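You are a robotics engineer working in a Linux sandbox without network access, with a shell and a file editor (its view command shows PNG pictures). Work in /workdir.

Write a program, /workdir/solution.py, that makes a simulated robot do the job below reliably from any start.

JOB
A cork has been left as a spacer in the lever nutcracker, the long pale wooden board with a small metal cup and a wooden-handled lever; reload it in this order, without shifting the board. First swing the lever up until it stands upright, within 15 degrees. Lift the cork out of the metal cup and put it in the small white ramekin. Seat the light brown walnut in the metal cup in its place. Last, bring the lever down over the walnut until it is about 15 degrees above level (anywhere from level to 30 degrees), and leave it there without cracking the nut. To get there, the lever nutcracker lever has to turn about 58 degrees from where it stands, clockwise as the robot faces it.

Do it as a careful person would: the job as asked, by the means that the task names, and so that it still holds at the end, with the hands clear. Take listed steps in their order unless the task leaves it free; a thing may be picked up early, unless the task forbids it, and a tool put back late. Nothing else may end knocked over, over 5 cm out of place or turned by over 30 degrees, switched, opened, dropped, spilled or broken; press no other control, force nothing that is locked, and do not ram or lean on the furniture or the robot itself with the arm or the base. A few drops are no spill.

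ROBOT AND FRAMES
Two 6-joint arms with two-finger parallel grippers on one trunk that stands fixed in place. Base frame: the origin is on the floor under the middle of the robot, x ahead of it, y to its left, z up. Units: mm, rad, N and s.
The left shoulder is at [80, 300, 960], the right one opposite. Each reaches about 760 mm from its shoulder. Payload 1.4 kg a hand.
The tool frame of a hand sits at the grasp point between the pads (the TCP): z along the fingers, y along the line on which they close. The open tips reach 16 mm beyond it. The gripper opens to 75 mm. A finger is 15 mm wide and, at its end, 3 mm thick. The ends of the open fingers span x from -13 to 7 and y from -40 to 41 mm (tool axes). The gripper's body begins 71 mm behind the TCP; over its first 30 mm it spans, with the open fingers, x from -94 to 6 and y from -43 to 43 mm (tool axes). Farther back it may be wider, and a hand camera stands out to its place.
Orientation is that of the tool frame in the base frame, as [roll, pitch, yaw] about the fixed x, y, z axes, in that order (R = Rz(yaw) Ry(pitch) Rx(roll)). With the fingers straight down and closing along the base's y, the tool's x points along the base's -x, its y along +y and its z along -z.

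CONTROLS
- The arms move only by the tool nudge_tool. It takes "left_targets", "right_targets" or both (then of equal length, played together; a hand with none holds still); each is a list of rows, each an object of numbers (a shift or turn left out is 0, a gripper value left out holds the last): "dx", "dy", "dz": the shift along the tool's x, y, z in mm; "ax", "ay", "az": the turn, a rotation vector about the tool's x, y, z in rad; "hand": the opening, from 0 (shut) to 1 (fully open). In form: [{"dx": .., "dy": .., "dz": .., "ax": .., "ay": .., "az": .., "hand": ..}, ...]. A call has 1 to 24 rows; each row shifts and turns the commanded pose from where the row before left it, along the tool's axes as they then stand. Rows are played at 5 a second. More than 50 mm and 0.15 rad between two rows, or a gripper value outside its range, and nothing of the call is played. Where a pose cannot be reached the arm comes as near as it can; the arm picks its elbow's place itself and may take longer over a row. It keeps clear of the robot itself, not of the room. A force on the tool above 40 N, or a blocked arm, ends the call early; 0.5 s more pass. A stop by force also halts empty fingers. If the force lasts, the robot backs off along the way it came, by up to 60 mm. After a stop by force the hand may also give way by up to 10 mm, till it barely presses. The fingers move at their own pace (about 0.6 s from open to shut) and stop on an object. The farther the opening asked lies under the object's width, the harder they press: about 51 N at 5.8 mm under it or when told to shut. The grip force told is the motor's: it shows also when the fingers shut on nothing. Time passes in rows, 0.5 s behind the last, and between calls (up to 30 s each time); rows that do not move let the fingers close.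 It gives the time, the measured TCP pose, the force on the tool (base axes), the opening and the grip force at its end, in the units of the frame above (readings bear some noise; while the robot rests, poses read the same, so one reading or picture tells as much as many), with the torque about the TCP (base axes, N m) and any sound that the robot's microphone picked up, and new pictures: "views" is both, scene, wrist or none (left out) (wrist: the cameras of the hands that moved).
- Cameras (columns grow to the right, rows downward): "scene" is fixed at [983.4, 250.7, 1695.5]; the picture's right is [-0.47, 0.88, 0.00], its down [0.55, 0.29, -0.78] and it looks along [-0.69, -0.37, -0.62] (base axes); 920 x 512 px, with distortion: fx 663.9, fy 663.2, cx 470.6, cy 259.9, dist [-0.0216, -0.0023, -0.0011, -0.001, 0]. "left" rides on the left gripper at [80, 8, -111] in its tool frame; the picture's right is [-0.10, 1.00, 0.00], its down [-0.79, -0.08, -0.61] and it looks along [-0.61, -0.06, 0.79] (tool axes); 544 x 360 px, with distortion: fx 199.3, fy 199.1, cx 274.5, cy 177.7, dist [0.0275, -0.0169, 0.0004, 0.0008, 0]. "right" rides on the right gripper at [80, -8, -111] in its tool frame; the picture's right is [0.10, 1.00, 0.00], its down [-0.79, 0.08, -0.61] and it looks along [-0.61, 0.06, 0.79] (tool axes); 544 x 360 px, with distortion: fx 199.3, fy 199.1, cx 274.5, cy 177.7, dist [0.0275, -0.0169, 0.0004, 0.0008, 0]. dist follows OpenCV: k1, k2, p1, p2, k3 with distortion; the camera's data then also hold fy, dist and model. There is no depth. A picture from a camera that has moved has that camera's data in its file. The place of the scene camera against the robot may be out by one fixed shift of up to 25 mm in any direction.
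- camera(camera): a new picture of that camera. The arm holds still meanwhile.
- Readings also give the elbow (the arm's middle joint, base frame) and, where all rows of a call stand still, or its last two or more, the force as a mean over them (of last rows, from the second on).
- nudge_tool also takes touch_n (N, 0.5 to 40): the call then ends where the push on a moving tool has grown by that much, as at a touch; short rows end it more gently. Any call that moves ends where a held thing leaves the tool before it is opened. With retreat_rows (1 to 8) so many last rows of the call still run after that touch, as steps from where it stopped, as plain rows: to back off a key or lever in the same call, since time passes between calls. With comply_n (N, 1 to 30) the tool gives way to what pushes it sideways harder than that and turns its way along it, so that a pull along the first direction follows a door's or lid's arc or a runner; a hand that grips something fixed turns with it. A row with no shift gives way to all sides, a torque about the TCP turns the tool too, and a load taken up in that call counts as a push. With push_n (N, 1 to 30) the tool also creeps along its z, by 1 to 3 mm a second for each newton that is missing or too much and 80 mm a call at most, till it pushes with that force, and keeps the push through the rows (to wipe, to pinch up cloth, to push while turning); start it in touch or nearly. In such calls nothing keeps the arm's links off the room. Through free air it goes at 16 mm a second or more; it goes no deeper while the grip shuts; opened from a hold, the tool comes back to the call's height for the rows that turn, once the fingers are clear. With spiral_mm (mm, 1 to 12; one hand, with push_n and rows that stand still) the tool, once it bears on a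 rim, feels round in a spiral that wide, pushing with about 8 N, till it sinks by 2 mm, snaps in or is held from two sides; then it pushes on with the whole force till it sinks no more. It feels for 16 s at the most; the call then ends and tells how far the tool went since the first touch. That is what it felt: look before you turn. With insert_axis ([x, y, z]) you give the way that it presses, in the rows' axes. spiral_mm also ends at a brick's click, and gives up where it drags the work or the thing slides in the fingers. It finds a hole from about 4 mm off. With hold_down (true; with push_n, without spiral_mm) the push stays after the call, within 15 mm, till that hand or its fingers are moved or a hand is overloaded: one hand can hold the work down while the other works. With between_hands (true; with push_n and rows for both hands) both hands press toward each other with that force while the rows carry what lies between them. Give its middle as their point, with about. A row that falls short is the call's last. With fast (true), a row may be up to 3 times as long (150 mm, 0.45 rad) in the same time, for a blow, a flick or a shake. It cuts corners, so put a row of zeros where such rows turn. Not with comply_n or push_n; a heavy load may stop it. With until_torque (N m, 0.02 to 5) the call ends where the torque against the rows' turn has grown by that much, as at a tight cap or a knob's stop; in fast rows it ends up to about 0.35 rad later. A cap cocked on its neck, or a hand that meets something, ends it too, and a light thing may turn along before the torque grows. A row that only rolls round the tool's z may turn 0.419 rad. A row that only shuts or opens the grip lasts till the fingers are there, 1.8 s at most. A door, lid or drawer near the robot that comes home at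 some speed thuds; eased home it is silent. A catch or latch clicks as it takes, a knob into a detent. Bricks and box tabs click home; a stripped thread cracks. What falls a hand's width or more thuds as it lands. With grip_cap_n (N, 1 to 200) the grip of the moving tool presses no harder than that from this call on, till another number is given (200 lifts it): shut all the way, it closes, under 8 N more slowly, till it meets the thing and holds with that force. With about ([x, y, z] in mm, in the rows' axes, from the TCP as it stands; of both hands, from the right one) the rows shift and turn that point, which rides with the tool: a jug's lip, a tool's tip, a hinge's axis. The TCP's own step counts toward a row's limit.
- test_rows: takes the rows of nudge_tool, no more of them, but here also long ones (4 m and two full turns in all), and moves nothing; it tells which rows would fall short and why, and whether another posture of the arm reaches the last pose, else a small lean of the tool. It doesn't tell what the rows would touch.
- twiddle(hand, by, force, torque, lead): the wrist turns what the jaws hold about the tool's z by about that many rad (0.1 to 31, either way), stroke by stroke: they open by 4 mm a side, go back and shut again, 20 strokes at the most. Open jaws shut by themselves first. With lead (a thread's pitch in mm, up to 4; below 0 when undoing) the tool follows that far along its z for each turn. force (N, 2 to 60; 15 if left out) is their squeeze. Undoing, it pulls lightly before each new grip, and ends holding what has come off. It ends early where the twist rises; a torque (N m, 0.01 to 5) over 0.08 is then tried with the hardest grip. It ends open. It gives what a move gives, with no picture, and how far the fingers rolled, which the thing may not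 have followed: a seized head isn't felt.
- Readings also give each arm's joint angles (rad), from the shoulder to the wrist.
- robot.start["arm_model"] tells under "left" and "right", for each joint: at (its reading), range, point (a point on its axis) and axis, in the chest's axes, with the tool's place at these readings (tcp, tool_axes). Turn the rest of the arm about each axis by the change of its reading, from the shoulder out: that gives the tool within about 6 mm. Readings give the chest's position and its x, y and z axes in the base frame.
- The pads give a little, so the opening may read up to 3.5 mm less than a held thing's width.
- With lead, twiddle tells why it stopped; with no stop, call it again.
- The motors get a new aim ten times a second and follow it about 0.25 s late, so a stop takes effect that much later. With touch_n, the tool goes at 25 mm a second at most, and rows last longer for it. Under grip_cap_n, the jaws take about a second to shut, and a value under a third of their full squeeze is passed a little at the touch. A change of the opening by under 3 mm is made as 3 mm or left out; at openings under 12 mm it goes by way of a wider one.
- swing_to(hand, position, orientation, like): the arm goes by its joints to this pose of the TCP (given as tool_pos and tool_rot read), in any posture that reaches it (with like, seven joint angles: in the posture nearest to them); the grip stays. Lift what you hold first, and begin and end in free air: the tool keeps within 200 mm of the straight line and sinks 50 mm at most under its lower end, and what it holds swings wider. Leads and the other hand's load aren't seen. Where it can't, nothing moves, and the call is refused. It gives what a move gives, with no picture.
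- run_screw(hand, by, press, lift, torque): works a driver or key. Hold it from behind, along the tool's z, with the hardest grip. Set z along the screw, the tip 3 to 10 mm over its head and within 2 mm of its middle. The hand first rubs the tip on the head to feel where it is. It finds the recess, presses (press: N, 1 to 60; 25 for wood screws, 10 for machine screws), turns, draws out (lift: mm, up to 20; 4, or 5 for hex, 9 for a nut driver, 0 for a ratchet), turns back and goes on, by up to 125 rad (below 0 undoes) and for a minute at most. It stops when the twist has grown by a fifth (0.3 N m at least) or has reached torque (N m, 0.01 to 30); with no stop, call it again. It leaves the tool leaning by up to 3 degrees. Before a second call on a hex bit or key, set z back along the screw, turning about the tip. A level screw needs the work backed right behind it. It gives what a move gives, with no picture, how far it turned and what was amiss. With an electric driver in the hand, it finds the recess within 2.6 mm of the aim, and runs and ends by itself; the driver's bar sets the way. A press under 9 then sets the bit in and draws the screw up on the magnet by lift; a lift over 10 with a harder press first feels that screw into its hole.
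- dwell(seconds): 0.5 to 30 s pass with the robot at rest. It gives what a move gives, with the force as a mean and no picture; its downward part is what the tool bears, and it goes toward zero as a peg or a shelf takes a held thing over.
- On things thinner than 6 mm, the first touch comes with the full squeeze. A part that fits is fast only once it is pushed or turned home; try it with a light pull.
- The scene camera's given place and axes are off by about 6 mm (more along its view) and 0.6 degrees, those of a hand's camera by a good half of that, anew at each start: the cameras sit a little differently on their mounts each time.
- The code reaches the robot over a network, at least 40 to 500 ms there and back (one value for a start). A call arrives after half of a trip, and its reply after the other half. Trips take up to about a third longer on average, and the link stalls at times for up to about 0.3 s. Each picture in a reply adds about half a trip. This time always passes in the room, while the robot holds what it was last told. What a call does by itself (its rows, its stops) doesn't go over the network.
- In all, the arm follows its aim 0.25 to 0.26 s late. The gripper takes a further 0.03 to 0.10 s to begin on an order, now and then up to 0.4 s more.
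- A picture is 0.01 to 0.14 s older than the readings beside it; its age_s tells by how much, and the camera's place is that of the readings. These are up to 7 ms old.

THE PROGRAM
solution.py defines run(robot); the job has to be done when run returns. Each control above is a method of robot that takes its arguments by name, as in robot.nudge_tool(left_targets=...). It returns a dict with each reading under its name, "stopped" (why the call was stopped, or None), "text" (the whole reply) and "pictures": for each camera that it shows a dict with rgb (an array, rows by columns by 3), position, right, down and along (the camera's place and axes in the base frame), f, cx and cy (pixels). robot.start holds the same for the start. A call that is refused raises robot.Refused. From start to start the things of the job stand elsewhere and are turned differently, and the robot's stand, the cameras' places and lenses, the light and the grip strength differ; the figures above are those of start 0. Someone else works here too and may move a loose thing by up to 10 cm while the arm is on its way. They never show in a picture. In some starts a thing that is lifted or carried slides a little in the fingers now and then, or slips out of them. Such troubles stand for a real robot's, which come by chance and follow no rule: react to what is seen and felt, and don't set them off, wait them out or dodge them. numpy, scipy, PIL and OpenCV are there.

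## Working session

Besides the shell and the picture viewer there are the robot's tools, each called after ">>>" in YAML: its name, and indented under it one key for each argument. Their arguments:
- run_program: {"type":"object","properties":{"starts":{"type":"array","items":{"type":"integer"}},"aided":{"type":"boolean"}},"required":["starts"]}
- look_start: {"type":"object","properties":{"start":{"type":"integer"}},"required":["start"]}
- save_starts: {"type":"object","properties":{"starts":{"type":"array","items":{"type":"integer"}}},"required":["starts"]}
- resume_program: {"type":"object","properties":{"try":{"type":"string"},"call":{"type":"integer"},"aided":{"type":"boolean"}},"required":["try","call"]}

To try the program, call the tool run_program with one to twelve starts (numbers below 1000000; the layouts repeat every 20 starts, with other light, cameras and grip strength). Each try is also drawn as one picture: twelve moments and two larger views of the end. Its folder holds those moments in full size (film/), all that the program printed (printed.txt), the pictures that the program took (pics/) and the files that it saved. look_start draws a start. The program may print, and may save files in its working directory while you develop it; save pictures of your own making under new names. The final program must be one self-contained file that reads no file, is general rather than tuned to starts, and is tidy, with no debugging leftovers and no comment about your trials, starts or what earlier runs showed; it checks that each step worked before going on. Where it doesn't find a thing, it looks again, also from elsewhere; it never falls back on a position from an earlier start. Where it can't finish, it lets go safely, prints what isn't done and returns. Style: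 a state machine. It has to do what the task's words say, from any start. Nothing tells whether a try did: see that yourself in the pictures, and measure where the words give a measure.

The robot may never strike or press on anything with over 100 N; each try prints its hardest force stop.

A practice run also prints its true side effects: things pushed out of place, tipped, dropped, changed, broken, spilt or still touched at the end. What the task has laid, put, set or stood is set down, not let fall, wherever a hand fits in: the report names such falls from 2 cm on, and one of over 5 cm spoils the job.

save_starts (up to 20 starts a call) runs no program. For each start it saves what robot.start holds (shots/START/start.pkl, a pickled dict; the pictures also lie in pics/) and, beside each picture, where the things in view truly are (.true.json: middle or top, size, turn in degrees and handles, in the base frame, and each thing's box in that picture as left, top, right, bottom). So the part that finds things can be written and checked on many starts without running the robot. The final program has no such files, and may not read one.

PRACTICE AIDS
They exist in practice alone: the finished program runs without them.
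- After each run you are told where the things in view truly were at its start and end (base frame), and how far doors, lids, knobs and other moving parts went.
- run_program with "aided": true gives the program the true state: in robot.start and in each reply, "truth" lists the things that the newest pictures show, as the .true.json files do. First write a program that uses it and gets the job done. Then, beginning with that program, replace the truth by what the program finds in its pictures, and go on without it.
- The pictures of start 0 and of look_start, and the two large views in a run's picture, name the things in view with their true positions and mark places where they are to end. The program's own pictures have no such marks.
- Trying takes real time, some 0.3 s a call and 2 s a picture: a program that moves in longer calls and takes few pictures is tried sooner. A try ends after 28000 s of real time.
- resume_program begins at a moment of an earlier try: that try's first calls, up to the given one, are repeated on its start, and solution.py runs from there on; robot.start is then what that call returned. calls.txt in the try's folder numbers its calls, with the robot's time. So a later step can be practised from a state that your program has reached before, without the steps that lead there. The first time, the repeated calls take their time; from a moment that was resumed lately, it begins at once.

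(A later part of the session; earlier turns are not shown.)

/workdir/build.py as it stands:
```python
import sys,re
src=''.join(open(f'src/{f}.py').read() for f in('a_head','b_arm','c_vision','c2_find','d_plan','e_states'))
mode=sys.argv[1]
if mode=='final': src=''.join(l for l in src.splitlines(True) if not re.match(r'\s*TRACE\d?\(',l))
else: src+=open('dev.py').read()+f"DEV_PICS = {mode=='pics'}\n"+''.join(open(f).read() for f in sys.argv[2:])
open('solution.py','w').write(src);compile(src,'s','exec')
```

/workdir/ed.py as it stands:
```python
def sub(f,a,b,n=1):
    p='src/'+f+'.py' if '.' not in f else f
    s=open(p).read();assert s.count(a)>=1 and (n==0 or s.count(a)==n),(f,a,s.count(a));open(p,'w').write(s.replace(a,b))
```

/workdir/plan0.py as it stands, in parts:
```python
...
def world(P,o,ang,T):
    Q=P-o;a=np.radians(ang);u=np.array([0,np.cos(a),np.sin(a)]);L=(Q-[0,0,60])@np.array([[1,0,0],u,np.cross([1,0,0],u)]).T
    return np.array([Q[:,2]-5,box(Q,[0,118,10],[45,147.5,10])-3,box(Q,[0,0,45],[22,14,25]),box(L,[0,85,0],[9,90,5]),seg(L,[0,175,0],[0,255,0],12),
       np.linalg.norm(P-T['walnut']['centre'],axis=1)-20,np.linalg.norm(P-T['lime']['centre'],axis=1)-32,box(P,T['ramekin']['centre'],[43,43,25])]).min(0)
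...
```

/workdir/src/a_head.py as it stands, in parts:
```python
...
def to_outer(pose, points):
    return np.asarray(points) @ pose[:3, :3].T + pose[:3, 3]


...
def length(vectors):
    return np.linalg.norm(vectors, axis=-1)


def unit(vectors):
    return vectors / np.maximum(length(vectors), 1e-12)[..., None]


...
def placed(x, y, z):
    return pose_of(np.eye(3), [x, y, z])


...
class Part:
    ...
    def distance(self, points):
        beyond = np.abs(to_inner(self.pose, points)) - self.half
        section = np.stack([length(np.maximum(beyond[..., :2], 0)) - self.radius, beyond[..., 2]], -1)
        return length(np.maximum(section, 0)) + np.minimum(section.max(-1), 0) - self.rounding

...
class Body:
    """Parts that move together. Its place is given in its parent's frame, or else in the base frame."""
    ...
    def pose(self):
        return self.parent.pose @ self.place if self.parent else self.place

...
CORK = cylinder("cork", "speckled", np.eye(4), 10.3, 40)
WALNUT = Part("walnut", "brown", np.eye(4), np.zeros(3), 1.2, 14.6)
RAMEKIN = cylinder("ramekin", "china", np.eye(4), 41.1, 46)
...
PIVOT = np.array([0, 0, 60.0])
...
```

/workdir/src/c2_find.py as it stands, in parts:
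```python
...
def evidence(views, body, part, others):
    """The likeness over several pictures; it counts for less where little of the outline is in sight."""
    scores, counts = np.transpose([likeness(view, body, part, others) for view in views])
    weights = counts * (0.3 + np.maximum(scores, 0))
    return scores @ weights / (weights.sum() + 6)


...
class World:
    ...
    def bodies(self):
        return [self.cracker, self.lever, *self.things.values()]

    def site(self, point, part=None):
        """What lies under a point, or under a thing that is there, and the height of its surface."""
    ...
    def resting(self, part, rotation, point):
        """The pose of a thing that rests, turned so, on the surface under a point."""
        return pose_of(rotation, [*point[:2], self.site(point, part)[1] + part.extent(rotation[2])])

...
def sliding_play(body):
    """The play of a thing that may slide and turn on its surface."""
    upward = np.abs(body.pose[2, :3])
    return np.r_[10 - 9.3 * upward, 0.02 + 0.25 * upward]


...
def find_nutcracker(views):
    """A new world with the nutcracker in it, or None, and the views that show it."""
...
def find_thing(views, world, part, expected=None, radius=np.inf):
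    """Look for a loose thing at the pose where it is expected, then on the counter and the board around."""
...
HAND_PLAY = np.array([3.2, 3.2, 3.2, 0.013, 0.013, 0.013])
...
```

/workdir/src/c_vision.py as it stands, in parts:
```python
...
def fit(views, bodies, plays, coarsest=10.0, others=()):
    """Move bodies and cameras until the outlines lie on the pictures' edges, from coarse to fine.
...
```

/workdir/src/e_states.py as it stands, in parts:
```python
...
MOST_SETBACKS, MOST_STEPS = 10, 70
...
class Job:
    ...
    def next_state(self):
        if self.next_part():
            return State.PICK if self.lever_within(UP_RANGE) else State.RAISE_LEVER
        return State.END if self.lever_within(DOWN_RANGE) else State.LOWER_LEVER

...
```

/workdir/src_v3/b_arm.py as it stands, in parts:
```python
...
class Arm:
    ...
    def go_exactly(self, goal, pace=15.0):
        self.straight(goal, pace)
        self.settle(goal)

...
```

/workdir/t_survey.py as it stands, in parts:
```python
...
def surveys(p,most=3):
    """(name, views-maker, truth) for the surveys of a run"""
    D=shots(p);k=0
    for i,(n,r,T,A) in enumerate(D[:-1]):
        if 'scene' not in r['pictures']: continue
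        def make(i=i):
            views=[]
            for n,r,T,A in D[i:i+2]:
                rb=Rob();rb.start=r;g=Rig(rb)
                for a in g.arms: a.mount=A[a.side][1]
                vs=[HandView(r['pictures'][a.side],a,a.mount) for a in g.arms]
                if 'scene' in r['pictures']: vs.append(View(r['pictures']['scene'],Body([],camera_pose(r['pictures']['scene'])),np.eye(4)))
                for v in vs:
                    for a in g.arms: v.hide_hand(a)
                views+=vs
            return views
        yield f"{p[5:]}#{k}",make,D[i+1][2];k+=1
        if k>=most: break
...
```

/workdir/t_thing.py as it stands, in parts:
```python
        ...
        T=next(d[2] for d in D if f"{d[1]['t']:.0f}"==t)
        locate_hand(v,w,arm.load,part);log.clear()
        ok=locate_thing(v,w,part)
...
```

```bash
cd /workdir && export OMP_NUM_THREADS=1 OPENBLAS_NUM_THREADS=1 && cp -r src src_v4 && python - <<'E'
from ed import sub
sub('c2_find','''            body = Body([part], world.resting(part, pose[:3, :3], pose[:3, 3]))
            fit(views, [body], {body: sliding_play(body)}, 2.5, others)
            score = evidence(views, body, part, others)
''','''            rough, fitted = (Body([part], world.resting(part, pose[:3, :3], pose[:3, 3])) for _ in range(2))
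            fit(views, [fitted], {fitted: sliding_play(fitted)}, 2.5, others)
            score, body = max((evidence(views, fitted, part, others), fitted),
                              (evidence(views, rough, part, others) - 0.03, rough), key=lambda pair: pair[0])
''')
sub('c2_find','''    fit([view], [world.cracker, thing], {view.carrier: 0.4 * HAND_PLAY, thing: sliding_play(thing)}, 2.5,
        world.bodies())
    shift, sight = (thing.pose - expected)[:3, 3], unit((expected[:3, 3] - view.eye) * [1, 1, 0])
    if part is CORK and length(shift) < 22:
        # Its mottled outline tells the bearing well, but not the distance.
''','''    shift, sight = (thing.pose - expected)[:3, 3], unit((expected[:3, 3] - view.eye) * [1, 1, 0])
    if part is RAMEKIN or (part is WALNUT and evidence([view], thing, part, world.bodies()) > 0.75):
        fit([view], [world.cracker, thing], {view.carrier: 0.4 * HAND_PLAY, thing: sliding_play(thing)}, 2.5,
            world.bodies())
    elif length(shift) < 22:
        # A mottled or glaring outline tells the bearing well, but not the distance.
''')
sub('c2_find','CORK: 0.25}','CORK: 0.4}')
E
python t_thing.py walnut runs/01[1-6]_* > v/w_old.txt 2>&1; python build.py pics; (python t_thing.py cork runs/01[1-6]_* > v/c_new.txt 2>&1 &  python t_thing.py walnut runs/01[1-6]_* > v/w_new.txt 2>&1; wait); tail -22 v/c_new.txt; paste <(cut -c1-90 v/w_old.txt) <(cut -c33-90 v/w_new.txt) | awk '{ if ($8<0.8) print }' ; tail -1 v/w_old.txt v/w_new.txt
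```

```text
014_start36 t184 l PICK0         cup True ev 0.72 brown 0.90 [ 1.2 -1.8  0.1]
014_start36 t193 l PICK1         cup True ev 0.74 brown 0.87 [ 0.5 -1.9  0.4]
014_start38 t130 l PICK0         cup True ev 0.58 brown 0.97 [-0.3 -0.5  0.1]
014_start38 t140 l PICK1         cup True ev 0.62 brown 0.96 [-1.1 -0.7  0.4]
014_start39 t136 l PICK0         cup True ev 0.66 brown 1.00 [ 1.0 -0.4  0.1]
016_start35 t128 l PICK0         cup True ev 0.46 brown 0.82 [-9.6 -2.4  0.1]
016_start35 t133 l PICK1         cup True ev 0.63 brown 0.79 [ 0.4 -0.4 -0.5]
016_start35 t229 l PICK0         board True ev 0.67 brown 0.93 [ 0.8 -0.7 -0.7]
016_start35 t233 l PICK1         board True ev 0.66 brown 0.93 [ 0.4 -0.2 -0.7]
016_start39 t146 l PICK0         cup True ev 0.65 brown 1.00 [ 0.8 -0.8  0.2]
016_start39 t156 l PICK1         cup True ev 0.66 brown 0.96 [ 1.0 -0.6  0.3]
016_start39 t229 l PICK0         board True ev 0.66 brown 1.00 [-0.6 -0.6 -0.5]
016_start39 t239 l PICK1         board True ev 0.59 brown 0.99 [-1.1 -0.8 -0.5]
016_start41 t126 l PICK0         cup True ev 0.69 brown 0.94 [-0.6 -1.8  0.1]
016_start41 t135 l PICK1         cup True ev 0.63 brown 0.94 [-0.5 -1.7  0.1]
016_start41 t206 l PICK0         counter True ev 0.71 brown 0.99 [ 1.5  0.5 -0.7]
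016_start41 t216 l PICK1         counter True ev 0.74 brown 1.00 [ 1.3  0.9 -0.7]
016_start43 t135 l PICK0         cup True ev 0.71 brown 0.90 [-1.2 -0.1  0.0]
016_start43 t142 l PICK1         cup True ev 0.53 brown 0.87 [-1.0  1.2  0.1]
016_start43 t223 l PICK0         counter True ev 0.82 brown 0.97 [-3.4 -1.8  8.8]
016_start43 t227 l PICK1         counter True ev 0.74 brown 0.96 [-2.8 -2.8 -0.4]
n 78 ok 78.0 ev min/med 0.4560458913379962 0.704632998421317 rms [ 2.1  2.3  1.0]
011_start0 t277 r PUT2           cup True ev 0.59 brown 1.00 [ 0.9  2.5 -0.4]	 cup True ev 0.59 brown 1.00 [ 0.3  2.1 -0.4]
011_start13 t312 r PUT2          cup True ev 0.55 brown 1.00 [ 1.1 -0.9  0.5]	 cup True ev 0.56 brown 1.00 [ 0.8 -1.3  0.6]
011_start17 t547 r PUT2          cup True ev 0.60 brown 1.00 [-2.6 -1.1  0.6]	 cup True ev 0.60 brown 1.00 [-3.0 -1.5  0.6]
012_start11 t297 r PUT2          cup True ev 0.74 brown 1.00 [-1.8 -3.5  0.7]	 cup True ev 0.74 brown 1.00 [-1.2 -2.9  0.7]
012_start17 t424 r PUT2          cup True ev 0.59 brown 1.00 [-1.1  1.6 -0.7]	 cup True ev 0.59 brown 1.00 [-1.4  1.1 -0.6]
012_start3 t242 r PUT2           cup True ev 0.66 brown 1.00 [-0.3 -0.6  0.6]	 cup True ev 0.66 brown 1.00 [-0.8 -0.8  0.6]
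012_start6 t316 r PUT2           cup True ev 0.60 brown 1.00 [-1.0 -3.0 -0.3]	 cup True ev 0.60 brown 1.00 [-1.6 -3.4 -0.4]
012_start8 t329 r PICK0          counter True ev 0.59 brown 0.98 [-4.1 -3.1 -0.2]	 counter True ev 0.59 brown 0.98 [-1.3  1.2  0.2]
013_start10 t262 r PUT2          cup True ev 0.52 brown 1.00 [-5.3 -2.6  0.7]	 cup True ev 0.52 brown 1.00 [-5.5 -2.9  0.6]
013_start12 t245 r PUT2          cup True ev 0.75 brown 0.98 [-1.4 -2.9 -0.2]	 cup True ev 0.76 brown 1.00 [-1.3 -2.9 -0.3]
013_start4 t286 r PUT2           cup True ev 0.74 brown 1.00 [-3.9 -2.8  0.4]	 cup True ev 0.74 brown 1.00 [-4.4 -3.4  0.5]
013_start6 t278 r PUT2           cup True ev 0.64 brown 1.00 [-1.9 -2.7 -0.3]	 cup True ev 0.64 brown 1.00 [ 1.5  0.6 -0.4]
013_start8 t285 r PICK0          counter True ev 0.58 brown 0.99 [-3.8 -4.1 -0.6]	 counter True ev 0.58 brown 0.99 [-5.4 -4.1  0.0]
013_start8 t293 r PICK1          counter True ev 0.42 brown 0.91 [-7.5 -5.0 -0.8]	 counter True ev 0.42 brown 0.91 [-7.0 -3.2 -0.1]
013_start8 t324 r PICK0          counter True ev 0.58 brown 0.99 [-5.1 -4.9 -0.0]	 counter True ev 0.58 brown 0.99 [-5.6 -5.1  0.3]
013_start8 t328 r PICK1          counter True ev 0.44 brown 0.93 [-7.2 -4.8 -0.8]	 counter True ev 0.44 brown 0.93 [-7.4 -4.2 -0.1]
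013_start8 t358 r PICK0          counter True ev 0.58 brown 0.99 [-4.5 -4.7 -0.1]	 counter True ev 0.58 brown 0.99 [-4.9 -4.5  0.2]
013_start8 t362 r PICK1          counter True ev 0.43 brown 0.93 [-8.8 -6.8 -0.5]	 counter True ev 0.43 brown 0.93 [-7.2 -3.7  0.1]
013_start8 t394 r PICK0          counter True ev 0.72 brown 1.00 [ 2.5 -1.1 -0.0]	 counter True ev 0.72 brown 1.00 [ 0.8 -1.4  0.2]
013_start9 t259 l PUT2           cup True ev 0.75 brown 1.00 [-1.9  0.2  1.6]	 cup True ev 0.75 brown 1.00 [-2.5 -0.2  1.6]
014_start28 t238 r PICK0         counter True ev 0.62 brown 0.99 [-0.7 -2.2 -0.7]	 counter True ev 0.62 brown 0.99 [-2.1 -2.0 -0.0]
014_start28 t250 r PICK1         counter True ev 0.51 brown 0.93 [-5.1 -4.8 -0.7]	 counter True ev 0.51 brown 0.93 [-5.7 -4.3 -0.1]
014_start28 t362 r PICK0         counter True ev 0.75 brown 1.00 [-2.1 -1.4 -0.3]	 counter True ev 0.75 brown 1.00 [-2.3 -1.3  0.1]
014_start28 t369 r PICK1         counter True ev 0.57 brown 1.00 [-2.8 -2.0 -0.2]	 counter True ev 0.57 brown 1.00 [-3.1 -2.0  0.2]
014_start28 t731 r PUT2          cup True ev 0.33 brown 1.00 [ 2.3 -3.7  0.6]	 cup True ev 0.33 brown 1.00 [ 2.3 -3.6  0.6]
014_start38 t288 r PUT2          cup True ev 0.76 brown 1.00 [-0.3 -0.2  0.6]	 cup True ev 0.76 brown 1.00 [-0.3 -0.2  0.6]
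016_start35 t415 r PUT2          cup True ev 0.60 brown 1.00 [-1.1 -7.2 -0.6]	 cup True ev 0.70 brown 1.00 [-2.3 -5.7 -0.4]
016_start39 t469 l PUT2          cup True ev 0.38 brown 1.00 [-3.2 -1.8 -0.5]	 cup True ev 0.44 brown 1.00 [-1.9 -3.2 -0.4]
016_start43 t350 r PICK0         counter True ev 0.64 brown 0.85 [ 0.4 -0.1  0.8]	 counter True ev 0.64 brown 0.85 [ 0.2 -0.2  0.7]
016_start43 t419 r PUT2          cup True ev 0.76 brown 1.00 [-0.1 -0.1  0.4]	 cup True ev 0.76 brown 1.00 [-0.1 -0.1  0.4]tail: option used in invalid context -- 1
```

```bash
cd /workdir && export OMP_NUM_THREADS=1 OPENBLAS_NUM_THREADS=1 && sed -i 's/        locate_hand(v,w,arm.load,part);log.clear()/        w.things[part].place[:3,3]=T[S._N[part.name]]["centre"]+to_outer(w.cracker.pose,PIVOT)-T["lever nutcracker lever"]["pivot"]+[1.5,-1,0]\n        locate_hand(v,w,arm.load,part);log.clear()/' t_thing.py && (python t_thing.py cork runs/01[1-6]_* > v/c_new.txt 2>&1 &  python t_thing.py walnut runs/01[1-6]_* > v/w_new.txt 2>&1; wait); awk '{ if ($8<0.6 || $1=="n") print }' v/c_new.txt;  awk '{ if ($8<0.75|| $1=="n") print }' v/w_new.txt
```

```text
012_start8 t136 r PICK1          cup True ev 0.56 brown 1.00 [ 2.4  0.5  0.2]
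014_start28 t144 r PICK0         cup True ev 0.59 brown 1.00 [ 2.6 -0.4  0.1]
014_start38 t130 l PICK0         cup True ev 0.59 brown 0.97 [-0.1 -1.4  0.1]
016_start35 t128 l PICK0         cup True ev 0.53 brown 0.71 [ 0.3  0.1 -0.1]
016_start39 t239 l PICK1         board True ev 0.59 brown 0.99 [-0.6 -1.8 -0.5]
016_start43 t142 l PICK1         cup True ev 0.55 brown 0.87 [ 0.1 -0.9  0.0]
n 78 ok 78.0 ev min/med 0.5253334891965853 0.7011330075415791 rms [ 1.4  1.3  1.1]
011_start0 t277 r PUT2           cup True ev 0.59 brown 1.00 [-0.3  1.5 -0.4]
011_start13 t312 r PUT2          cup True ev 0.55 brown 1.00 [ 1.3 -0.8  0.5]
011_start17 t547 r PUT2          cup True ev 0.60 brown 1.00 [-1.2  0.8  0.6]
012_start11 t297 r PUT2          cup True ev 0.74 brown 1.00 [ 1.0 -1.0  0.7]
012_start17 t424 r PUT2          cup True ev 0.58 brown 1.00 [-1.3  1.2 -0.6]
012_start3 t242 r PUT2           cup True ev 0.67 brown 1.00 [ 0.3  0.1  0.6]
012_start6 t316 r PUT2           cup True ev 0.60 brown 1.00 [ 1.1 -1.1 -0.4]
012_start8 t329 r PICK0          counter True ev 0.58 brown 0.98 [-1.8  0.7  0.3]
013_start10 t262 r PUT2          cup True ev 0.52 brown 1.00 [ 0.1  0.3  0.6]
013_start4 t286 r PUT2           cup True ev 0.74 brown 1.00 [-0.5  0.3  0.5]
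013_start6 t278 r PUT2           cup True ev 0.64 brown 1.00 [ 0.5 -0.4 -0.4]
013_start8 t285 r PICK0          counter True ev 0.58 brown 0.98 [-1.1  0.4  0.1]
013_start8 t293 r PICK1          counter True ev 0.45 brown 0.92 [-2.0  1.0 -0.2]
013_start8 t324 r PICK0          counter True ev 0.58 brown 0.99 [-1.5  0.3  0.3]
013_start8 t328 r PICK1          counter True ev 0.42 brown 0.93 [-3.5  1.2  0.0]
013_start8 t358 r PICK0          counter True ev 0.59 brown 0.99 [ 0.0 -1.0  0.6]
013_start8 t362 r PICK1          counter True ev 0.43 brown 0.93 [-3.3  0.9 -0.0]
013_start8 t394 r PICK0          counter True ev 0.72 brown 1.00 [ 1.6 -1.2  0.2]
014_start28 t238 r PICK0         counter True ev 0.60 brown 0.96 [-0.7  0.5  0.1]
014_start28 t250 r PICK1         counter True ev 0.51 brown 0.95 [-0.8  0.0 -0.0]
014_start28 t362 r PICK0         counter True ev 0.74 brown 1.00 [-0.9  0.4  0.1]
014_start28 t369 r PICK1         counter True ev 0.58 brown 1.00 [-1.2  0.6  0.2]
014_start28 t731 r PUT2          cup True ev 0.36 brown 1.00 [ 3.1 -2.0  0.6]
016_start35 t415 r PUT2          cup True ev 0.61 brown 1.00 [ 2.6 -2.8 -0.5]
016_start39 t469 l PUT2          cup True ev 0.53 brown 1.00 [ 0.3 -0.5 -0.4]
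016_start43 t350 r PICK0         counter True ev 0.64 brown 0.85 [ 1.3 -0.1  0.7]
n 98 ok 98.0 ev min/med 0.36126461839672963 0.8894549381376766 rms [ 2.2  2.0  0.6]
```

```bash
cd /workdir && export OMP_NUM_THREADS=1 OPENBLAS_NUM_THREADS=1 && cat > t_wide.py <<'E'
from t_survey import *
import time
log=[]
S.TRACE2=lambda *a:log.append(a)
for p in sys.argv[1:]:
    for name,make,T in surveys(p,4):
        t=time.time();views=make();w,good=find_nutcracker(views)
        if not w: print(name,'NONE');continue
        off=to_outer(w.cracker.pose,PIVOT)-T['lever nutcracker lever']['pivot']
        for part in(RAMEKIN,WALNUT): w.things[part]=Body([part],placed(*(T[part.name]['centre']+off)))
        true=T['bottle cork']['centre']+off
        log.clear();b=find_thing(good,w,CORK)
        c=[(round(float(l[3]),2),l[1],int(length(l[2]-true))) for l in log if l[0]=='cork']
        hit=max([x for x in c if x[2]<12],default=None);miss=max([x for x in c if x[2]>=12],default=None)
        print(f'{name:16s}',len(good),'lever %.0f'%np.degrees(w.angle),w.site(true)[0],T['bottle cork'].get('tilt'),'found',b and b.pose[:3,3]-true,'hit',hit,'miss',miss,'%.1f'%(time.time()-t),flush=True)
E
(python t_wide.py runs/016_* runs/012_* > v/a.txt 2>&1 & python t_wide.py runs/014_* runs/013_* > v/b.txt 2>&1; wait); cat v/a.txt v/b.txt
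```

```text
Still running in the background as job /tmp/bash_jobs.1000/16c063eb32a4 (pid 5260).
```

```bash
cd /workdir && sleep 240; cat v/a.txt v/b.txt
```

```text
016_start35#0    5 lever 30 cup 0 found [ 1.0 -2.8  0.6] hit (0.82, 'cup', 3) miss None 17.2
Traceback (most recent call last):
  File "/workdir/t_wide.py", line 7, in <module>
    t=time.time();views=make();w,good=find_nutcracker(views)
                        ~~~~^^
  File "/workdir/t_survey.py", line 13, in make
    vs=[HandView(r['pictures'][a.side],a,a.mount) for a in g.arms]
                 ~~~~~~~~~~~~~^^^^^^^^
KeyError: 'right'
014_start28#0    4 lever 30 cup 0 found [-1.9 -0.8  0.1] hit (0.8, 'cup', 2) miss None 17.5
014_start28#1    5 lever 94 ramekin 0 found [ 24.9 387.0 -13.7] hit (0.58, 'ramekin', 2) miss (0.6, 'board', 372) 40.3
014_start28#2    5 lever 94 ramekin 0 found [ 25.8 386.8 -13.7] hit (0.6, 'ramekin', 2) miss (0.53, 'counter', 387) 47.3
014_start28#3    5 lever 94 ramekin 0 found [ 23.1 384.2 -13.7] hit (0.61, 'ramekin', 2) miss (0.54, 'counter', 385) 39.6
014_start34#0    5 lever 30 cup 0 found [-0.6 -1.4  0.4] hit (0.84, 'cup', 1) miss None 10.6
014_start34#1    5 lever 16 ramekin 0 found [ -59.0 -393.7    8.3] hit (0.66, 'ramekin', 4) miss (0.58, 'ramekin', 19) 34.0
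014_start35#0    4 lever 30 cup 0 found [ 1.6 -2.0  0.2] hit (0.8, 'cup', 2) miss None 17.3
014_start35#1    5 lever 30 cup 0 found [ 0.0 -0.8  0.2] hit (0.73, 'cup', 0) miss (0.35, 'board', 36) 10.7
014_start35#2    4 lever 29 cup 0 found [ 1.4 -1.7  0.2] hit (0.77, 'cup', 2) miss None 13.2
014_start35#3    4 lever 30 cup 0 found [ 0.5 -0.9  0.4] hit (0.72, 'cup', 1) miss (0.35, 'board', 36) 11.4
014_start36#0    5 lever 30 cup 0 found [-0.4 -0.6  0.2] hit (0.84, 'cup', 0) miss (0.74, 'cup', 14) 17.0
014_start36#1    5 lever 17 ramekin 0 found None hit (0.57, 'ramekin', 2) miss (0.5, 'ramekin', 19) 37.6
014_start38#0    5 lever 30 cup 0 found [-1.1 -0.8 -0.0] hit (0.66, 'cup', 1) miss (0.59, 'board', 16) 35.5
014_start38#1    5 lever 16 ramekin 0 found [-104.1 -286.1    8.3] hit (0.46, 'ramekin', 8) miss (0.48, 'counter', 393) 35.8
014_start39#0    4 lever 30 cup 0 found [ 1.2 -0.7  0.2] hit (0.72, 'cup', 1) miss (0.51, 'cup', 17) 17.3
014_start39#1    4 lever 93 cup 0 found [ 0.6 -0.9  0.3] hit (0.75, 'cup', 1) miss (0.57, 'board', 14) 17.3
014_start39#2    4 lever 94 cup 0 found [ 0.7 -0.7  0.2] hit (0.74, 'cup', 1) miss (0.56, 'board', 14) 17.0
014_start39#3    4 lever 94 cup 0 found [ 0.8 -0.8  0.3] hit (0.76, 'cup', 1) miss (0.56, 'board', 14) 17.2
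013_start10#0    5 lever 30 cup 0 found [-1.4 -0.1 -0.1] hit (0.82, 'cup', 1) miss (0.36, 'counter', 113) 16.8
013_start10#1    5 lever 16 ramekin 0 found [ 102.0 -216.0    8.3] hit (0.7, 'ramekin', 1) miss (0.45, 'counter', 475) 49.9
013_start12#0    5 lever 30 cup 0 found [-0.9 -0.8 -0.2] hit (0.82, 'cup', 1) miss (0.63, 'cup', 17) 10.8
013_start12#1    5 lever 94 ramekin 0 found None hit (0.5, 'ramekin', 3) miss (0.51, 'counter', 485) 35.5
013_start12#2    5 lever 16 ramekin 0 found None hit (0.54, 'ramekin', 3) miss (0.52, 'cup', 364) 44.7
013_start4#0     5 lever 30 cup 0 found [-1.1 -0.4 -0.3] hit (0.79, 'cup', 1) miss None 17.7
013_start4#1     5 lever 16 ramekin 0 found [ -32.4 -288.2    8.3] hit (0.7, 'ramekin', 6) miss (0.52, 'board', 330) 54.1
013_start6#0     4 lever 30 cup 0 found [-2.0  0.6  0.1] hit (0.68, 'cup', 2) miss (0.55, 'board', 16) 28.3
013_start6#1     5 lever 94 ramekin 0 found None hit (0.55, 'ramekin', 6) miss (0.53, 'cup', 367) 43.3
013_start6#2     4 lever 16 ramekin 0 found [  7.6 354.6 -13.8] hit (0.58, 'ramekin', 7) miss (0.67, 'board', 387) 40.2
013_start8#0     4 lever 30 cup 0 found [-1.5  0.1 -0.2] hit (0.77, 'cup', 1) miss (0.47, 'cup', 13) 14.3
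```

```bash
cd /workdir && kill -- -$(cat /tmp/bash_jobs.1000/16c063eb32a4/pid); export OMP_NUM_THREADS=1 OPENBLAS_NUM_THREADS=1; sed -i "s/if 'scene' not in r\['pictures'\]: continue/if 'scene' not in r['pictures'] or not {'left','right'}<=set(D[i+1][1]['pictures']) or 'scene' in D[i+1][1]['pictures']: continue/" t_survey.py; sed -i "s/        t=time.time();views/        if length(np.subtract(T['bottle cork']['centre'],T['ramekin']['centre']))<40 or name.endswith('#0'): continue\n        t=time.time();views/" t_wide.py; (python t_wide.py runs/016_start3* > v/a.txt 2>&1 & python t_wide.py runs/016_start4* runs/012_start8 > v/b.txt 2>&1; wait); cat v/a.txt v/b.txt
```

```text
016_start35#1    5 lever 96 board 90 found [-0.3 -0.2 -1.7] hit (0.64, 'board', 1) miss (0.42, 'board', 233) 50.9
016_start39#1    5 lever 95 board 90 found [ 0.4 -0.9 -0.1] hit (0.75, 'board', 0) miss None 12.4
016_start41#1    5 lever 94 counter 90 found [ 0.8 -0.1 -0.2] hit (0.91, 'counter', 0) miss None 18.1
016_start43#1    5 lever 94 counter 90 found [-5.2 -4.0 -0.0] hit (0.81, 'counter', 6) miss (0.41, 'board', 386) 22.6
012_start8#1     5 lever 95 counter 0 found [ 0.0 -0.5  0.1] hit (0.78, 'counter', 0) miss (0.53, 'counter', 26) 13.0
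```

```bash
cd /workdir && python - <<'E'
from ed import sub
sub('c2_find','''NEEDED_EVIDENCE = {RAMEKIN: 0.55, WALNUT: 0.68, CORK: 0.5}
NEEDED_IF_EXPECTED = {RAMEKIN: 0.38, WALNUT: 0.32, CORK: 0.4}
''','''# The least evidence of a thing: on the counter, against the board's like colour, and where it is expected.
NEEDED_EVIDENCE = {RAMEKIN: (0.55, 0.55, 0.38), WALNUT: (0.68, 0.44, 0.32), CORK: (0.62, 0.52, 0.4)}
''')
sub('c2_find','''    best, best_score = None, 0.0
''','''    on_counter, on_board, if_expected = world.strictness * np.array(NEEDED_EVIDENCE[part])
    best, best_score = None, 0.0
''')
sub('c2_find','''            on_counter = world.site(body.pose[:3, 3], part)[0] == "counter"
            needed = NEEDED_IF_EXPECTED[part] if expected else NEEDED_EVIDENCE[part] * (1 if on_counter else 0.65)
''','''            site = world.site(body.pose[:3, 3], part)[0]
            needed = if_expected if expected else on_counter if site == "counter" else on_board
''')
sub('c2_find','best_score > NEEDED_EVIDENCE[part] + 0.18','best_score > NEEDED_EVIDENCE[part][0] + 0.18')
sub('c2_find','''        self.clutter = []

''','''        self.clutter = []
        self.strictness = 1.0

''')
sub('e_states','''                self.world = world
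''','''                self.world, world.strictness = world, max(1 - 0.07 * self.failed_surveys, 0.8)
''')
sub('e_states','''            if not missing:
                return self.next_state()
''','''            if not missing:
                self.failed_surveys = 0
                return self.next_state()
        self.failed_surveys += 1
''')
sub('e_states','''        self.cork_left_in = "cup"

''','''        self.cork_left_in = "cup"
        self.failed_surveys = 0

''')
sub('e_states','''        if part is CORK:
            self.cork_left_in = None
        arm.go_exactly(over)
''','''        arm.go_exactly(over)
''')
sub('e_states','''        pose = world.things[part].pose
        arm, choice''','''        pose = world.things[part].pose
        if part is CORK:
            self.cork_left_in = None
        arm, choice''')
sub('e_states','MOST_SETBACKS, MOST_STEPS = 10, 70','MOST_SETBACKS, MOST_FAILED_SURVEYS, MOST_STEPS = 10, 3, 70')
sub('e_states','if setbacks > MOST_SETBACKS or steps > MOST_STEPS:','if setbacks > MOST_SETBACKS or self.failed_surveys > MOST_FAILED_SURVEYS or steps > MOST_STEPS:')
E
python build.py pics
```

```text
(no output)
```

>>> run_program:
  starts: [200,221,242,263,284,305]

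```text
start 200: the program ran to its end; ended at 395 s after 209 calls; force stops 0; side effects: none; picture: runs/017_start200/film.png
truly, at the start (base frame, mm): lever nutcracker lever middle [560.0, -109.0, 1046.0], turned to -30.0 degrees (shut -95.0, open 6.0); bottle cork middle [560.0, -203.0, 955.0], turned 90.0 degrees; ramekin middle [452.0, 133.0, 933.0], turned -108.0 degrees; walnut middle [439.0, -168.0, 924.0], turned -165.0 degrees; nutcracker cup top [560.0, -203.0, 935.0], turned 180.0 degrees; lime middle [520.0, -495.0, 933.0], turned 90.0 degrees; lever nutcracker middle [560.0, -123.0, 945.0], turned 180.0 degrees; top baking drawer middle [587.0, 400.0, 781.0], slid to 0.0 (shut 0.0, open 430.0); bench cloth middle [498.0, 572.0, 911.0], its own corners [[607.0, 479.0, 911.0], [592.0, 676.0, 911.0], [394.0, 662.0, 911.0], [409.0, 465.0, 911.0]], 100% lying open; kitchen scale tare button middle [684.0, 345.0, 929.0], slid to -0.0 (shut 0.0, open 2.0); third baking drawer middle [586.0, 400.0, 636.0], slid to 0.0 (shut 0.0, open 430.0); bowl cupboard left door middle [390.0, -151.0, 511.0], turned to 0.0 degrees (shut 0.0, open 95.0); juice glass middle [690.0, -505.0, 953.0], turned 90.0 degrees
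truly, at the end (base frame, mm): lever nutcracker lever middle [560.0, -96.0, 1018.0], turned to -18.4 degrees (shut -95.0, open 6.0); bottle cork middle [456.0, 137.0, 934.0], turned 171.0 degrees; ramekin middle [452.0, 133.0, 933.0], turned -108.0 degrees; walnut middle [564.0, -205.0, 950.0], turned -93.0 degrees; nutcracker cup top [560.0, -203.0, 935.0], turned -180.0 degrees; lever nutcracker middle [560.0, -123.0, 945.0], turned -180.0 degrees; lime middle [520.0, -495.0, 933.0], turned 90.0 degrees; kitchen scale tare button middle [684.0, 345.0, 929.0], slid to -0.0 (shut 0.0, open 2.0)
truly, parts that move: lever nutcracker lever turns from -95 (shut) to 6 (open) degrees: -30 at the start, -94.4 to -18.4 on the way, -18.4 at the end; top baking drawer slides from 0 (shut) to 430 (open) mm: 0 at the start, 0 to 0 on the way, 0 at the end; kitchen scale tare button slides from 0 (shut) to 2 (open) mm: -0 at the start, -0 to -0 on the way, -0 at the end; third baking drawer slides from 0 (shut) to 430 (open) mm: 0 at the start, 0 to 0 on the way, 0 at the end; bowl cupboard left door turns from 0 (shut) to 95 (open) degrees: 0 at the start, 0 to 0 on the way, 0 at the end; hand coffee mill crank turns from 0 (shut) to 360 (open) degrees: -0 at the start, -0 to -0 on the way, -0 at the end; lever orange press lever turns from -80 (shut) to 16 (open) degrees: -80 at the start, -80 to -80 on the way, -80 at the end

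start 221: the program ran to its end; ended at 369 s after 213 calls; force stops 0; side effects: none; picture: runs/017_start221/film.png
truly, at the start (base frame, mm): lever nutcracker lever middle [560.0, 86.0, 1046.0], turned to -30.0 degrees (shut -95.0, open 6.0); bottle cork middle [560.0, -8.0, 955.0], turned 90.0 degrees; ramekin middle [646.0, 284.0, 933.0], turned 170.0 degrees; walnut middle [475.0, 32.0, 924.0], turned -92.0 degrees; nutcracker cup top [560.0, -8.0, 935.0], turned -180.0 degrees; lime middle [520.0, -300.0, 933.0], turned 90.0 degrees; top baking drawer middle [587.0, 450.0, 781.0], slid to 0.0 (shut 0.0, open 430.0); lever nutcracker middle [560.0, 72.0, 945.0], turned -180.0 degrees; bench cloth middle [498.0, 622.0, 911.0], its own corners [[607.0, 529.0, 911.0], [592.0, 726.0, 911.0], [394.0, 712.0, 911.0], [409.0, 515.0, 911.0]], 100% lying open; juice glass middle [690.0, -310.0, 953.0], turned 90.0 degrees; kitchen scale tare button middle [684.0, 395.0, 929.0], slid to -0.0 (shut 0.0, open 2.0); third baking drawer middle [586.0, 450.0, 636.0], slid to 0.0 (shut 0.0, open 430.0); medium mixing bowl middle [552.0, -327.0, 557.0], turned -94.0 degrees; bowl cupboard right door middle [390.0, -499.0, 511.0], turned to 0.0 degrees (shut 0.0, open 95.0); bowl cupboard left door middle [390.0, -101.0, 511.0], turned to 0.0 degrees (shut 0.0, open 95.0)
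truly, at the end (base frame, mm): lever nutcracker lever middle [560.0, 101.0, 1010.0], turned to -15.2 degrees (shut -95.0, open 6.0); bottle cork middle [653.0, 285.0, 934.0], turned 158.0 degrees; ramekin middle [646.0, 284.0, 933.0], turned 170.0 degrees; walnut middle [564.0, -11.0, 950.0], turned 9.0 degrees; nutcracker cup top [560.0, -8.0, 935.0], turned -180.0 degrees; lime middle [520.0, -300.0, 933.0], turned 90.0 degrees; lever nutcracker middle [560.0, 72.0, 945.0], turned -180.0 degrees; juice glass middle [690.0, -310.0, 953.0], turned 90.0 degrees
truly, parts that move: lever nutcracker lever turns from -95 (shut) to 6 (open) degrees: -30 at the start, -94.3 to -15.2 on the way, -15.2 at the end; top baking drawer slides from 0 (shut) to 430 (open) mm: 0 at the start, 0 to 0 on the way, 0 at the end; kitchen scale tare button slides from 0 (shut) to 2 (open) mm: -0 at the start, -0 to -0 on the way, -0 at the end; third baking drawer slides from 0 (shut) to 430 (open) mm: 0 at the start, 0 to 0 on the way, 0 at the end; bowl cupboard right door turns from 0 (shut) to 95 (open) degrees: 0 at the start, 0 to 0 on the way, 0 at the end; bowl cupboard left door turns from 0 (shut) to 95 (open) degrees: 0 at the start, 0 to 0 on the way, 0 at the end; hand coffee mill crank turns from 0 (shut) to 360 (open) degrees: -0 at the start, -0 to -0 on the way, -0 at the end

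start 242: the program ran to its end; ended at 432 s after 215 calls; force stops 0; side effects: none; picture: runs/017_start242/film.png
truly, at the start (base frame, mm): lever nutcracker lever middle [560.0, -14.0, 1046.0], turned to -30.0 degrees (shut -95.0, open 6.0); bottle cork middle [560.0, -108.0, 955.0], turned 90.0 degrees; ramekin middle [579.0, 296.0, 933.0], turned -114.0 degrees; walnut middle [498.0, -267.0, 924.0], turned 19.0 degrees; nutcracker cup top [560.0, -108.0, 935.0], turned -180.0 degrees; lime middle [520.0, -400.0, 933.0], turned 90.0 degrees; bench cloth middle [498.0, 522.0, 911.0], its own corners [[607.0, 429.0, 911.0], [592.0, 626.0, 911.0], [394.0, 612.0, 911.0], [409.0, 415.0, 911.0]], 100% lying open; top baking drawer middle [587.0, 350.0, 781.0], slid to 0.0 (shut 0.0, open 430.0); lever nutcracker middle [560.0, -28.0, 945.0], turned -180.0 degrees; third baking drawer middle [586.0, 350.0, 636.0], slid to 0.0 (shut 0.0, open 430.0); kitchen scale tare button middle [684.0, 295.0, 929.0], slid to -0.0 (shut 0.0, open 2.0); bowl cupboard left door middle [390.0, -201.0, 511.0], turned to 0.0 degrees (shut 0.0, open 95.0); juice glass middle [690.0, -410.0, 953.0], turned 90.0 degrees
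truly, at the end (base frame, mm): lever nutcracker lever middle [560.0, 0.0, 1014.0], turned to -16.9 degrees (shut -95.0, open 6.0); bottle cork middle [591.0, 294.0, 934.0], turned 159.0 degrees; ramekin middle [579.0, 296.0, 933.0], turned -114.0 degrees; walnut middle [564.0, -107.0, 950.0], turned 93.0 degrees; nutcracker cup top [560.0, -108.0, 935.0], turned -180.0 degrees; lime middle [520.0, -400.0, 933.0], turned 90.0 degrees; lever nutcracker middle [560.0, -28.0, 945.0], turned -180.0 degrees; kitchen scale tare button middle [684.0, 295.0, 929.0], slid to -0.0 (shut 0.0, open 2.0); bench cloth middle [498.0, 522.0, 911.0], its own corners [[607.0, 429.0, 911.0], [592.0, 626.0, 911.0], [394.0, 612.0, 911.0], [409.0, 415.0, 911.0]], 100% lying open
truly, parts that move: lever nutcracker lever turns from -95 (shut) to 6 (open) degrees: -30 at the start, -94.8 to -16.9 on the way, -16.9 at the end; top baking drawer slides from 0 (shut) to 430 (open) mm: 0 at the start, 0 to 0 on the way, 0 at the end; third baking drawer slides from 0 (shut) to 430 (open) mm: 0 at the start, 0 to 0 on the way, 0 at the end; kitchen scale tare button slides from 0 (shut) to 2 (open) mm: -0 at the start, -0 to -0 on the way, -0 at the end; bowl cupboard left door turns from 0 (shut) to 95 (open) degrees: 0 at the start, 0 to 0 on the way, 0 at the end; hand coffee mill crank turns from 0 (shut) to 360 (open) degrees: -0 at the start, -0 to -0 on the way, -0 at the end; stand mixer beater turns from 0 (shut) to 180 (open) degrees: 0 at the start, 0 to 0 on the way, 0 at the end

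start 263: the program ran to its end; ended at 387 s after 200 calls; force stops 0; side effects: none; picture: runs/017_start263/film.png
truly, at the start (base frame, mm): lever nutcracker lever middle [510.0, -62.0, 1046.0], turned to -29.9 degrees (shut -95.0, open 6.0); bottle cork middle [510.0, -156.0, 955.0], turned 90.0 degrees; ramekin middle [483.0, 194.0, 933.0], turned -107.0 degrees; walnut middle [390.0, -213.0, 924.0], turned 132.0 degrees; nutcracker cup top [510.0, -156.0, 935.0], turned 180.0 degrees; lime middle [470.0, -448.0, 933.0], turned 90.0 degrees; bench cloth middle [448.0, 622.0, 911.0], its own corners [[557.0, 529.0, 911.0], [542.0, 726.0, 911.0], [344.0, 712.0, 911.0], [359.0, 515.0, 911.0]], 100% lying open; top baking drawer middle [537.0, 450.0, 781.0], slid to 0.0 (shut 0.0, open 430.0); juice glass middle [640.0, -458.0, 953.0], turned 90.0 degrees; coffee mill drawer middle [728.0, 230.0, 950.0], turned -90.0 degrees; lever nutcracker middle [510.0, -76.0, 945.0], turned 180.0 degrees
truly, at the end (base frame, mm): lever nutcracker lever middle [510.0, -47.0, 1012.0], turned to -16.0 degrees (shut -95.0, open 6.0); bottle cork middle [492.0, 191.0, 934.0], turned 133.0 degrees; ramekin middle [483.0, 194.0, 933.0], turned -107.0 degrees; walnut middle [511.0, -155.0, 949.0], turned 165.0 degrees; nutcracker cup top [511.0, -156.0, 935.0], turned -180.0 degrees; lever nutcracker middle [510.0, -76.0, 945.0], turned -180.0 degrees; lime middle [470.0, -448.0, 933.0], turned 90.0 degrees; hand coffee mill crank middle [751.0, 160.0, 1108.0], turned to -0.0 degrees (shut 0.0, open 360.0); kitchen scale tare button middle [634.0, 395.0, 929.0], slid to -0.0 (shut 0.0, open 2.0); juice glass middle [640.0, -458.0, 953.0], turned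 90.0 degrees; coffee mill drawer middle [728.0, 230.0, 950.0], turned -90.0 degrees
truly, parts that move: lever nutcracker lever turns from -95 (shut) to 6 (open) degrees: -29.9 at the start, -94.8 to -16 on the way, -16 at the end; top baking drawer slides from 0 (shut) to 430 (open) mm: 0 at the start, 0 to 0 on the way, 0 at the end; hand coffee mill crank turns from 0 (shut) to 360 (open) degrees: -0 at the start, -0 to -0 on the way, -0 at the end; kitchen scale tare button slides from 0 (shut) to 2 (open) mm: -0 at the start, -0 to -0 on the way, -0 at the end; lever orange press lever turns from -80 (shut) to 16 (open) degrees: -80 at the start, -80 to -80 on the way, -80 at the end; bowl cupboard left door turns from 0 (shut) to 95 (open) degrees: 0 at the start, 0 to 0 on the way, 0 at the end

start 284: the program ran to its end; ended at 392 s after 214 calls; force stops 0; side effects: none; picture: runs/017_start284/film.png
truly, at the start (base frame, mm): lever nutcracker lever middle [560.0, -12.0, 1046.0], turned to -29.9 degrees (shut -95.0, open 6.0); bottle cork middle [560.0, -106.0, 955.0], turned 90.0 degrees; ramekin middle [577.0, 204.0, 933.0], turned -15.0 degrees; walnut middle [430.0, -330.0, 924.0], turned -87.0 degrees; nutcracker cup top [560.0, -106.0, 935.0], turned -180.0 degrees; lime middle [520.0, -398.0, 933.0], turned 90.0 degrees; top baking drawer middle [587.0, 500.0, 781.0], slid to 0.0 (shut 0.0, open 430.0); lever nutcracker middle [560.0, -26.0, 945.0], turned -180.0 degrees; juice glass middle [690.0, -408.0, 953.0], turned 90.0 degrees; kitchen scale tare button middle [684.0, 445.0, 929.0], slid to -0.0 (shut 0.0, open 2.0); bowl cupboard right door middle [390.0, -449.0, 511.0], turned to 0.0 degrees (shut 0.0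, open 95.0); bench cloth middle [498.0, 672.0, 911.0], its own corners [[607.0, 579.0, 911.0], [592.0, 776.0, 911.0], [394.0, 762.0, 911.0], [409.0, 565.0, 911.0]], 100% lying open; third baking drawer middle [586.0, 500.0, 636.0], slid to 0.0 (shut 0.0, open 430.0)
truly, at the end (base frame, mm): lever nutcracker lever middle [560.0, 3.0, 1011.0], turned to -15.7 degrees (shut -95.0, open 6.0); bottle cork middle [586.0, 202.0, 934.0], turned 144.0 degrees; ramekin middle [577.0, 204.0, 933.0], turned -15.0 degrees; walnut middle [565.0, -106.0, 949.0], turned 10.0 degrees; nutcracker cup top [560.0, -106.0, 935.0], turned -180.0 degrees; lime middle [520.0, -398.0, 933.0], turned 90.0 degrees; lever nutcracker middle [560.0, -26.0, 945.0], turned -180.0 degrees; hand coffee mill crank middle [801.0, 210.0, 1108.0], turned to -0.0 degrees (shut 0.0, open 360.0)
truly, parts that move: lever nutcracker lever turns from -95 (shut) to 6 (open) degrees: -29.9 at the start, -94.6 to -15.7 on the way, -15.7 at the end; top baking drawer slides from 0 (shut) to 430 (open) mm: 0 at the start, 0 to 0 on the way, 0 at the end; kitchen scale tare button slides from 0 (shut) to 2 (open) mm: -0 at the start, -0 to -0 on the way, -0 at the end; bowl cupboard right door turns from 0 (shut) to 95 (open) degrees: 0 at the start, 0 to 0 on the way, 0 at the end; third baking drawer slides from 0 (shut) to 430 (open) mm: 0 at the start, 0 to 0 on the way, 0 at the end; hand coffee mill crank turns from 0 (shut) to 360 (open) degrees: -0 at the start, -0 to -0 on the way, -0 at the end; lever orange press lever turns from -80 (shut) to 16 (open) degrees: -80 at the start, -80 to -80 on the way, -80 at the end

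start 305: the simulator could not run this start; take another
```

```bash
cd /workdir && for s in 200 221 242 263 284; do echo "== $s"; ./lg $s | grep -E "SETBACK|REPLY|correction|down|released|real" | cut -c1-200; done; cat runs/017_start200/printed.txt
```

```text
== 200
[184] correction [-0.  -0.  -0.1] [10.2  0.4 15.2] [0.  0.1 1. ]
[194] down right [ 0.1  0.2 -1. ] pinch [453.8 138.3 951.4] w 20.80 [4.0, 3.0, 1.5] 
[197] released right [-0.  -0.1 -3.7] pinch [453.7 138.  948.7] w 29.00 [2.6, 1.6, 1.1] 
[265] correction [0.2 1.9 1.4] [-0.1  1.   8.2] [ 0.3 -0.8 -0.5]
[279] down right [ 0.7 -0.8  1.4] pinch [ 560.  -203.5  956.7] w 29.70 [3.9, 1.5, 2.5] 
[282] released right [4.  0.7 3.4] pinch [ 563.4 -202.1  958.8] w 39.90 [0.3, 0.3, 0.0] 
[395] real 770.59 cpu 37.71 calls 209
== 221
[171] correction [-0.   0.   5.2] [13.9 -0.2 19.9] [-0.  0.  1.]
[184] down left [-0.3  0.5 -2.1] pinch [652.4 281.  951.1] w 20.80 [2.5, -0.6, 1.4] 
[186] released left [-0.4  0.8 -2.2] pinch [652.3 281.3 951. ] w 28.80 [-1.0, -0.7, -0.9] 
[244] correction [-1.   2.5  3. ] [ 0.3  0.4 10.4] [ 0.1 -0.9 -0.5]
[264] down left [0.8 0.6 1.9] pinch [558.9  -7.5 954.4] w 34.60 [-0.2, 0.6, 0.2] 
[267] released left [ 3.9 -0.7  4.7] pinch [562.1  -8.8 957.2] w 42.60 [-1.9, 1.7, 0.9] 
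[369] real 734.97 cpu 40.40 calls 213
== 242
[196] correction [-0.  -0.  -3.9] [ 7.7 -0.  14.5] [-0. -0.  1.]
[212] down left [ 2.6 -0.3  1.5] pinch [600.8 289.7 947.5] w 20.70 [-1.0, 0.1, 0.6] 
[215] released left [ 2.5 -0.1  0.4] pinch [600.7 289.9 946.4] w 28.90 [-2.3, 0.0, 0.0] 
[296] correction [-2.6  1.7  4.2] [-0.3 -0.  12. ] [ 0.3 -0.9 -0.4]
[308] down right [0.8 0.7 1.2] pinch [ 551.7 -113.6  955.8] w 29.90 [7.1, 4.3, 3.1] 
[311] released right [4.1 2.5 3.1] pinch [ 555.  -111.9  957.7] w 39.80 [5.1, 2.9, 2.2] 
[432] real 825.41 cpu 52.28 calls 215
== 263
[167] correction [-0.   0.  -0.4] [ 5.5 -0.3 16.1] [ 0.2 -0.1  1. ]
[178] down left [ 2.5 -0.7  0.8] pinch [492.9 193.  945.7] w 20.60 [-0.1, 0.0, 2.6] 
[181] released left [ 2.5 -0.2 -1.6] pinch [493.  193.5 943.3] w 28.70 [-1.5, 0.7, 2.0] 
[249] correction [-0.3  2.1  0. ] [ 0.1 -0.2  7.3] [ 0.3 -0.8 -0.5]
[265] down right [1.1 0.6 2.8] pinch [ 510.2 -151.7  951.4] w 32.50 [-0.4, -0.3, 2.0] 
[268] released right [4.6 0.7 4. ] pinch [ 513.9 -151.6  952.6] w 40.60 [1.4, 1.5, 3.1] 
[387] real 742.31 cpu 40.34 calls 200
== 284
[185] correction [-0.   0.  -0.9] [10.4 -0.1 14.8] [ 0.1 -0.   1. ]
[200] down left [ 2.2 -1.8  2.6] pinch [587.3 201.8 950.8] w 20.80 [-1.2, 1.8, 1.3] 
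[202] released left [ 2.2 -1.8  2.6] pinch [587.3 201.8 950.8] w 28.80 [-0.8, 1.2, 1.1] 
[262] correction [ 1.3 -0.5  0.2] [-2.5  1.3  6.7] [ 0.3 -0.8 -0.5]
[280] down right [1.7 0.2 3.5] pinch [ 563.7 -106.3  953.4] w 34.20 [6.8, 3.5, 1.9] 
[283] released right [4.9 1.6 6.9] pinch [ 567.1 -104.9  956.9] w 42.40 [1.9, 1.0, 0.1] 
[392] real 754.32 cpu 37.24 calls 214
```

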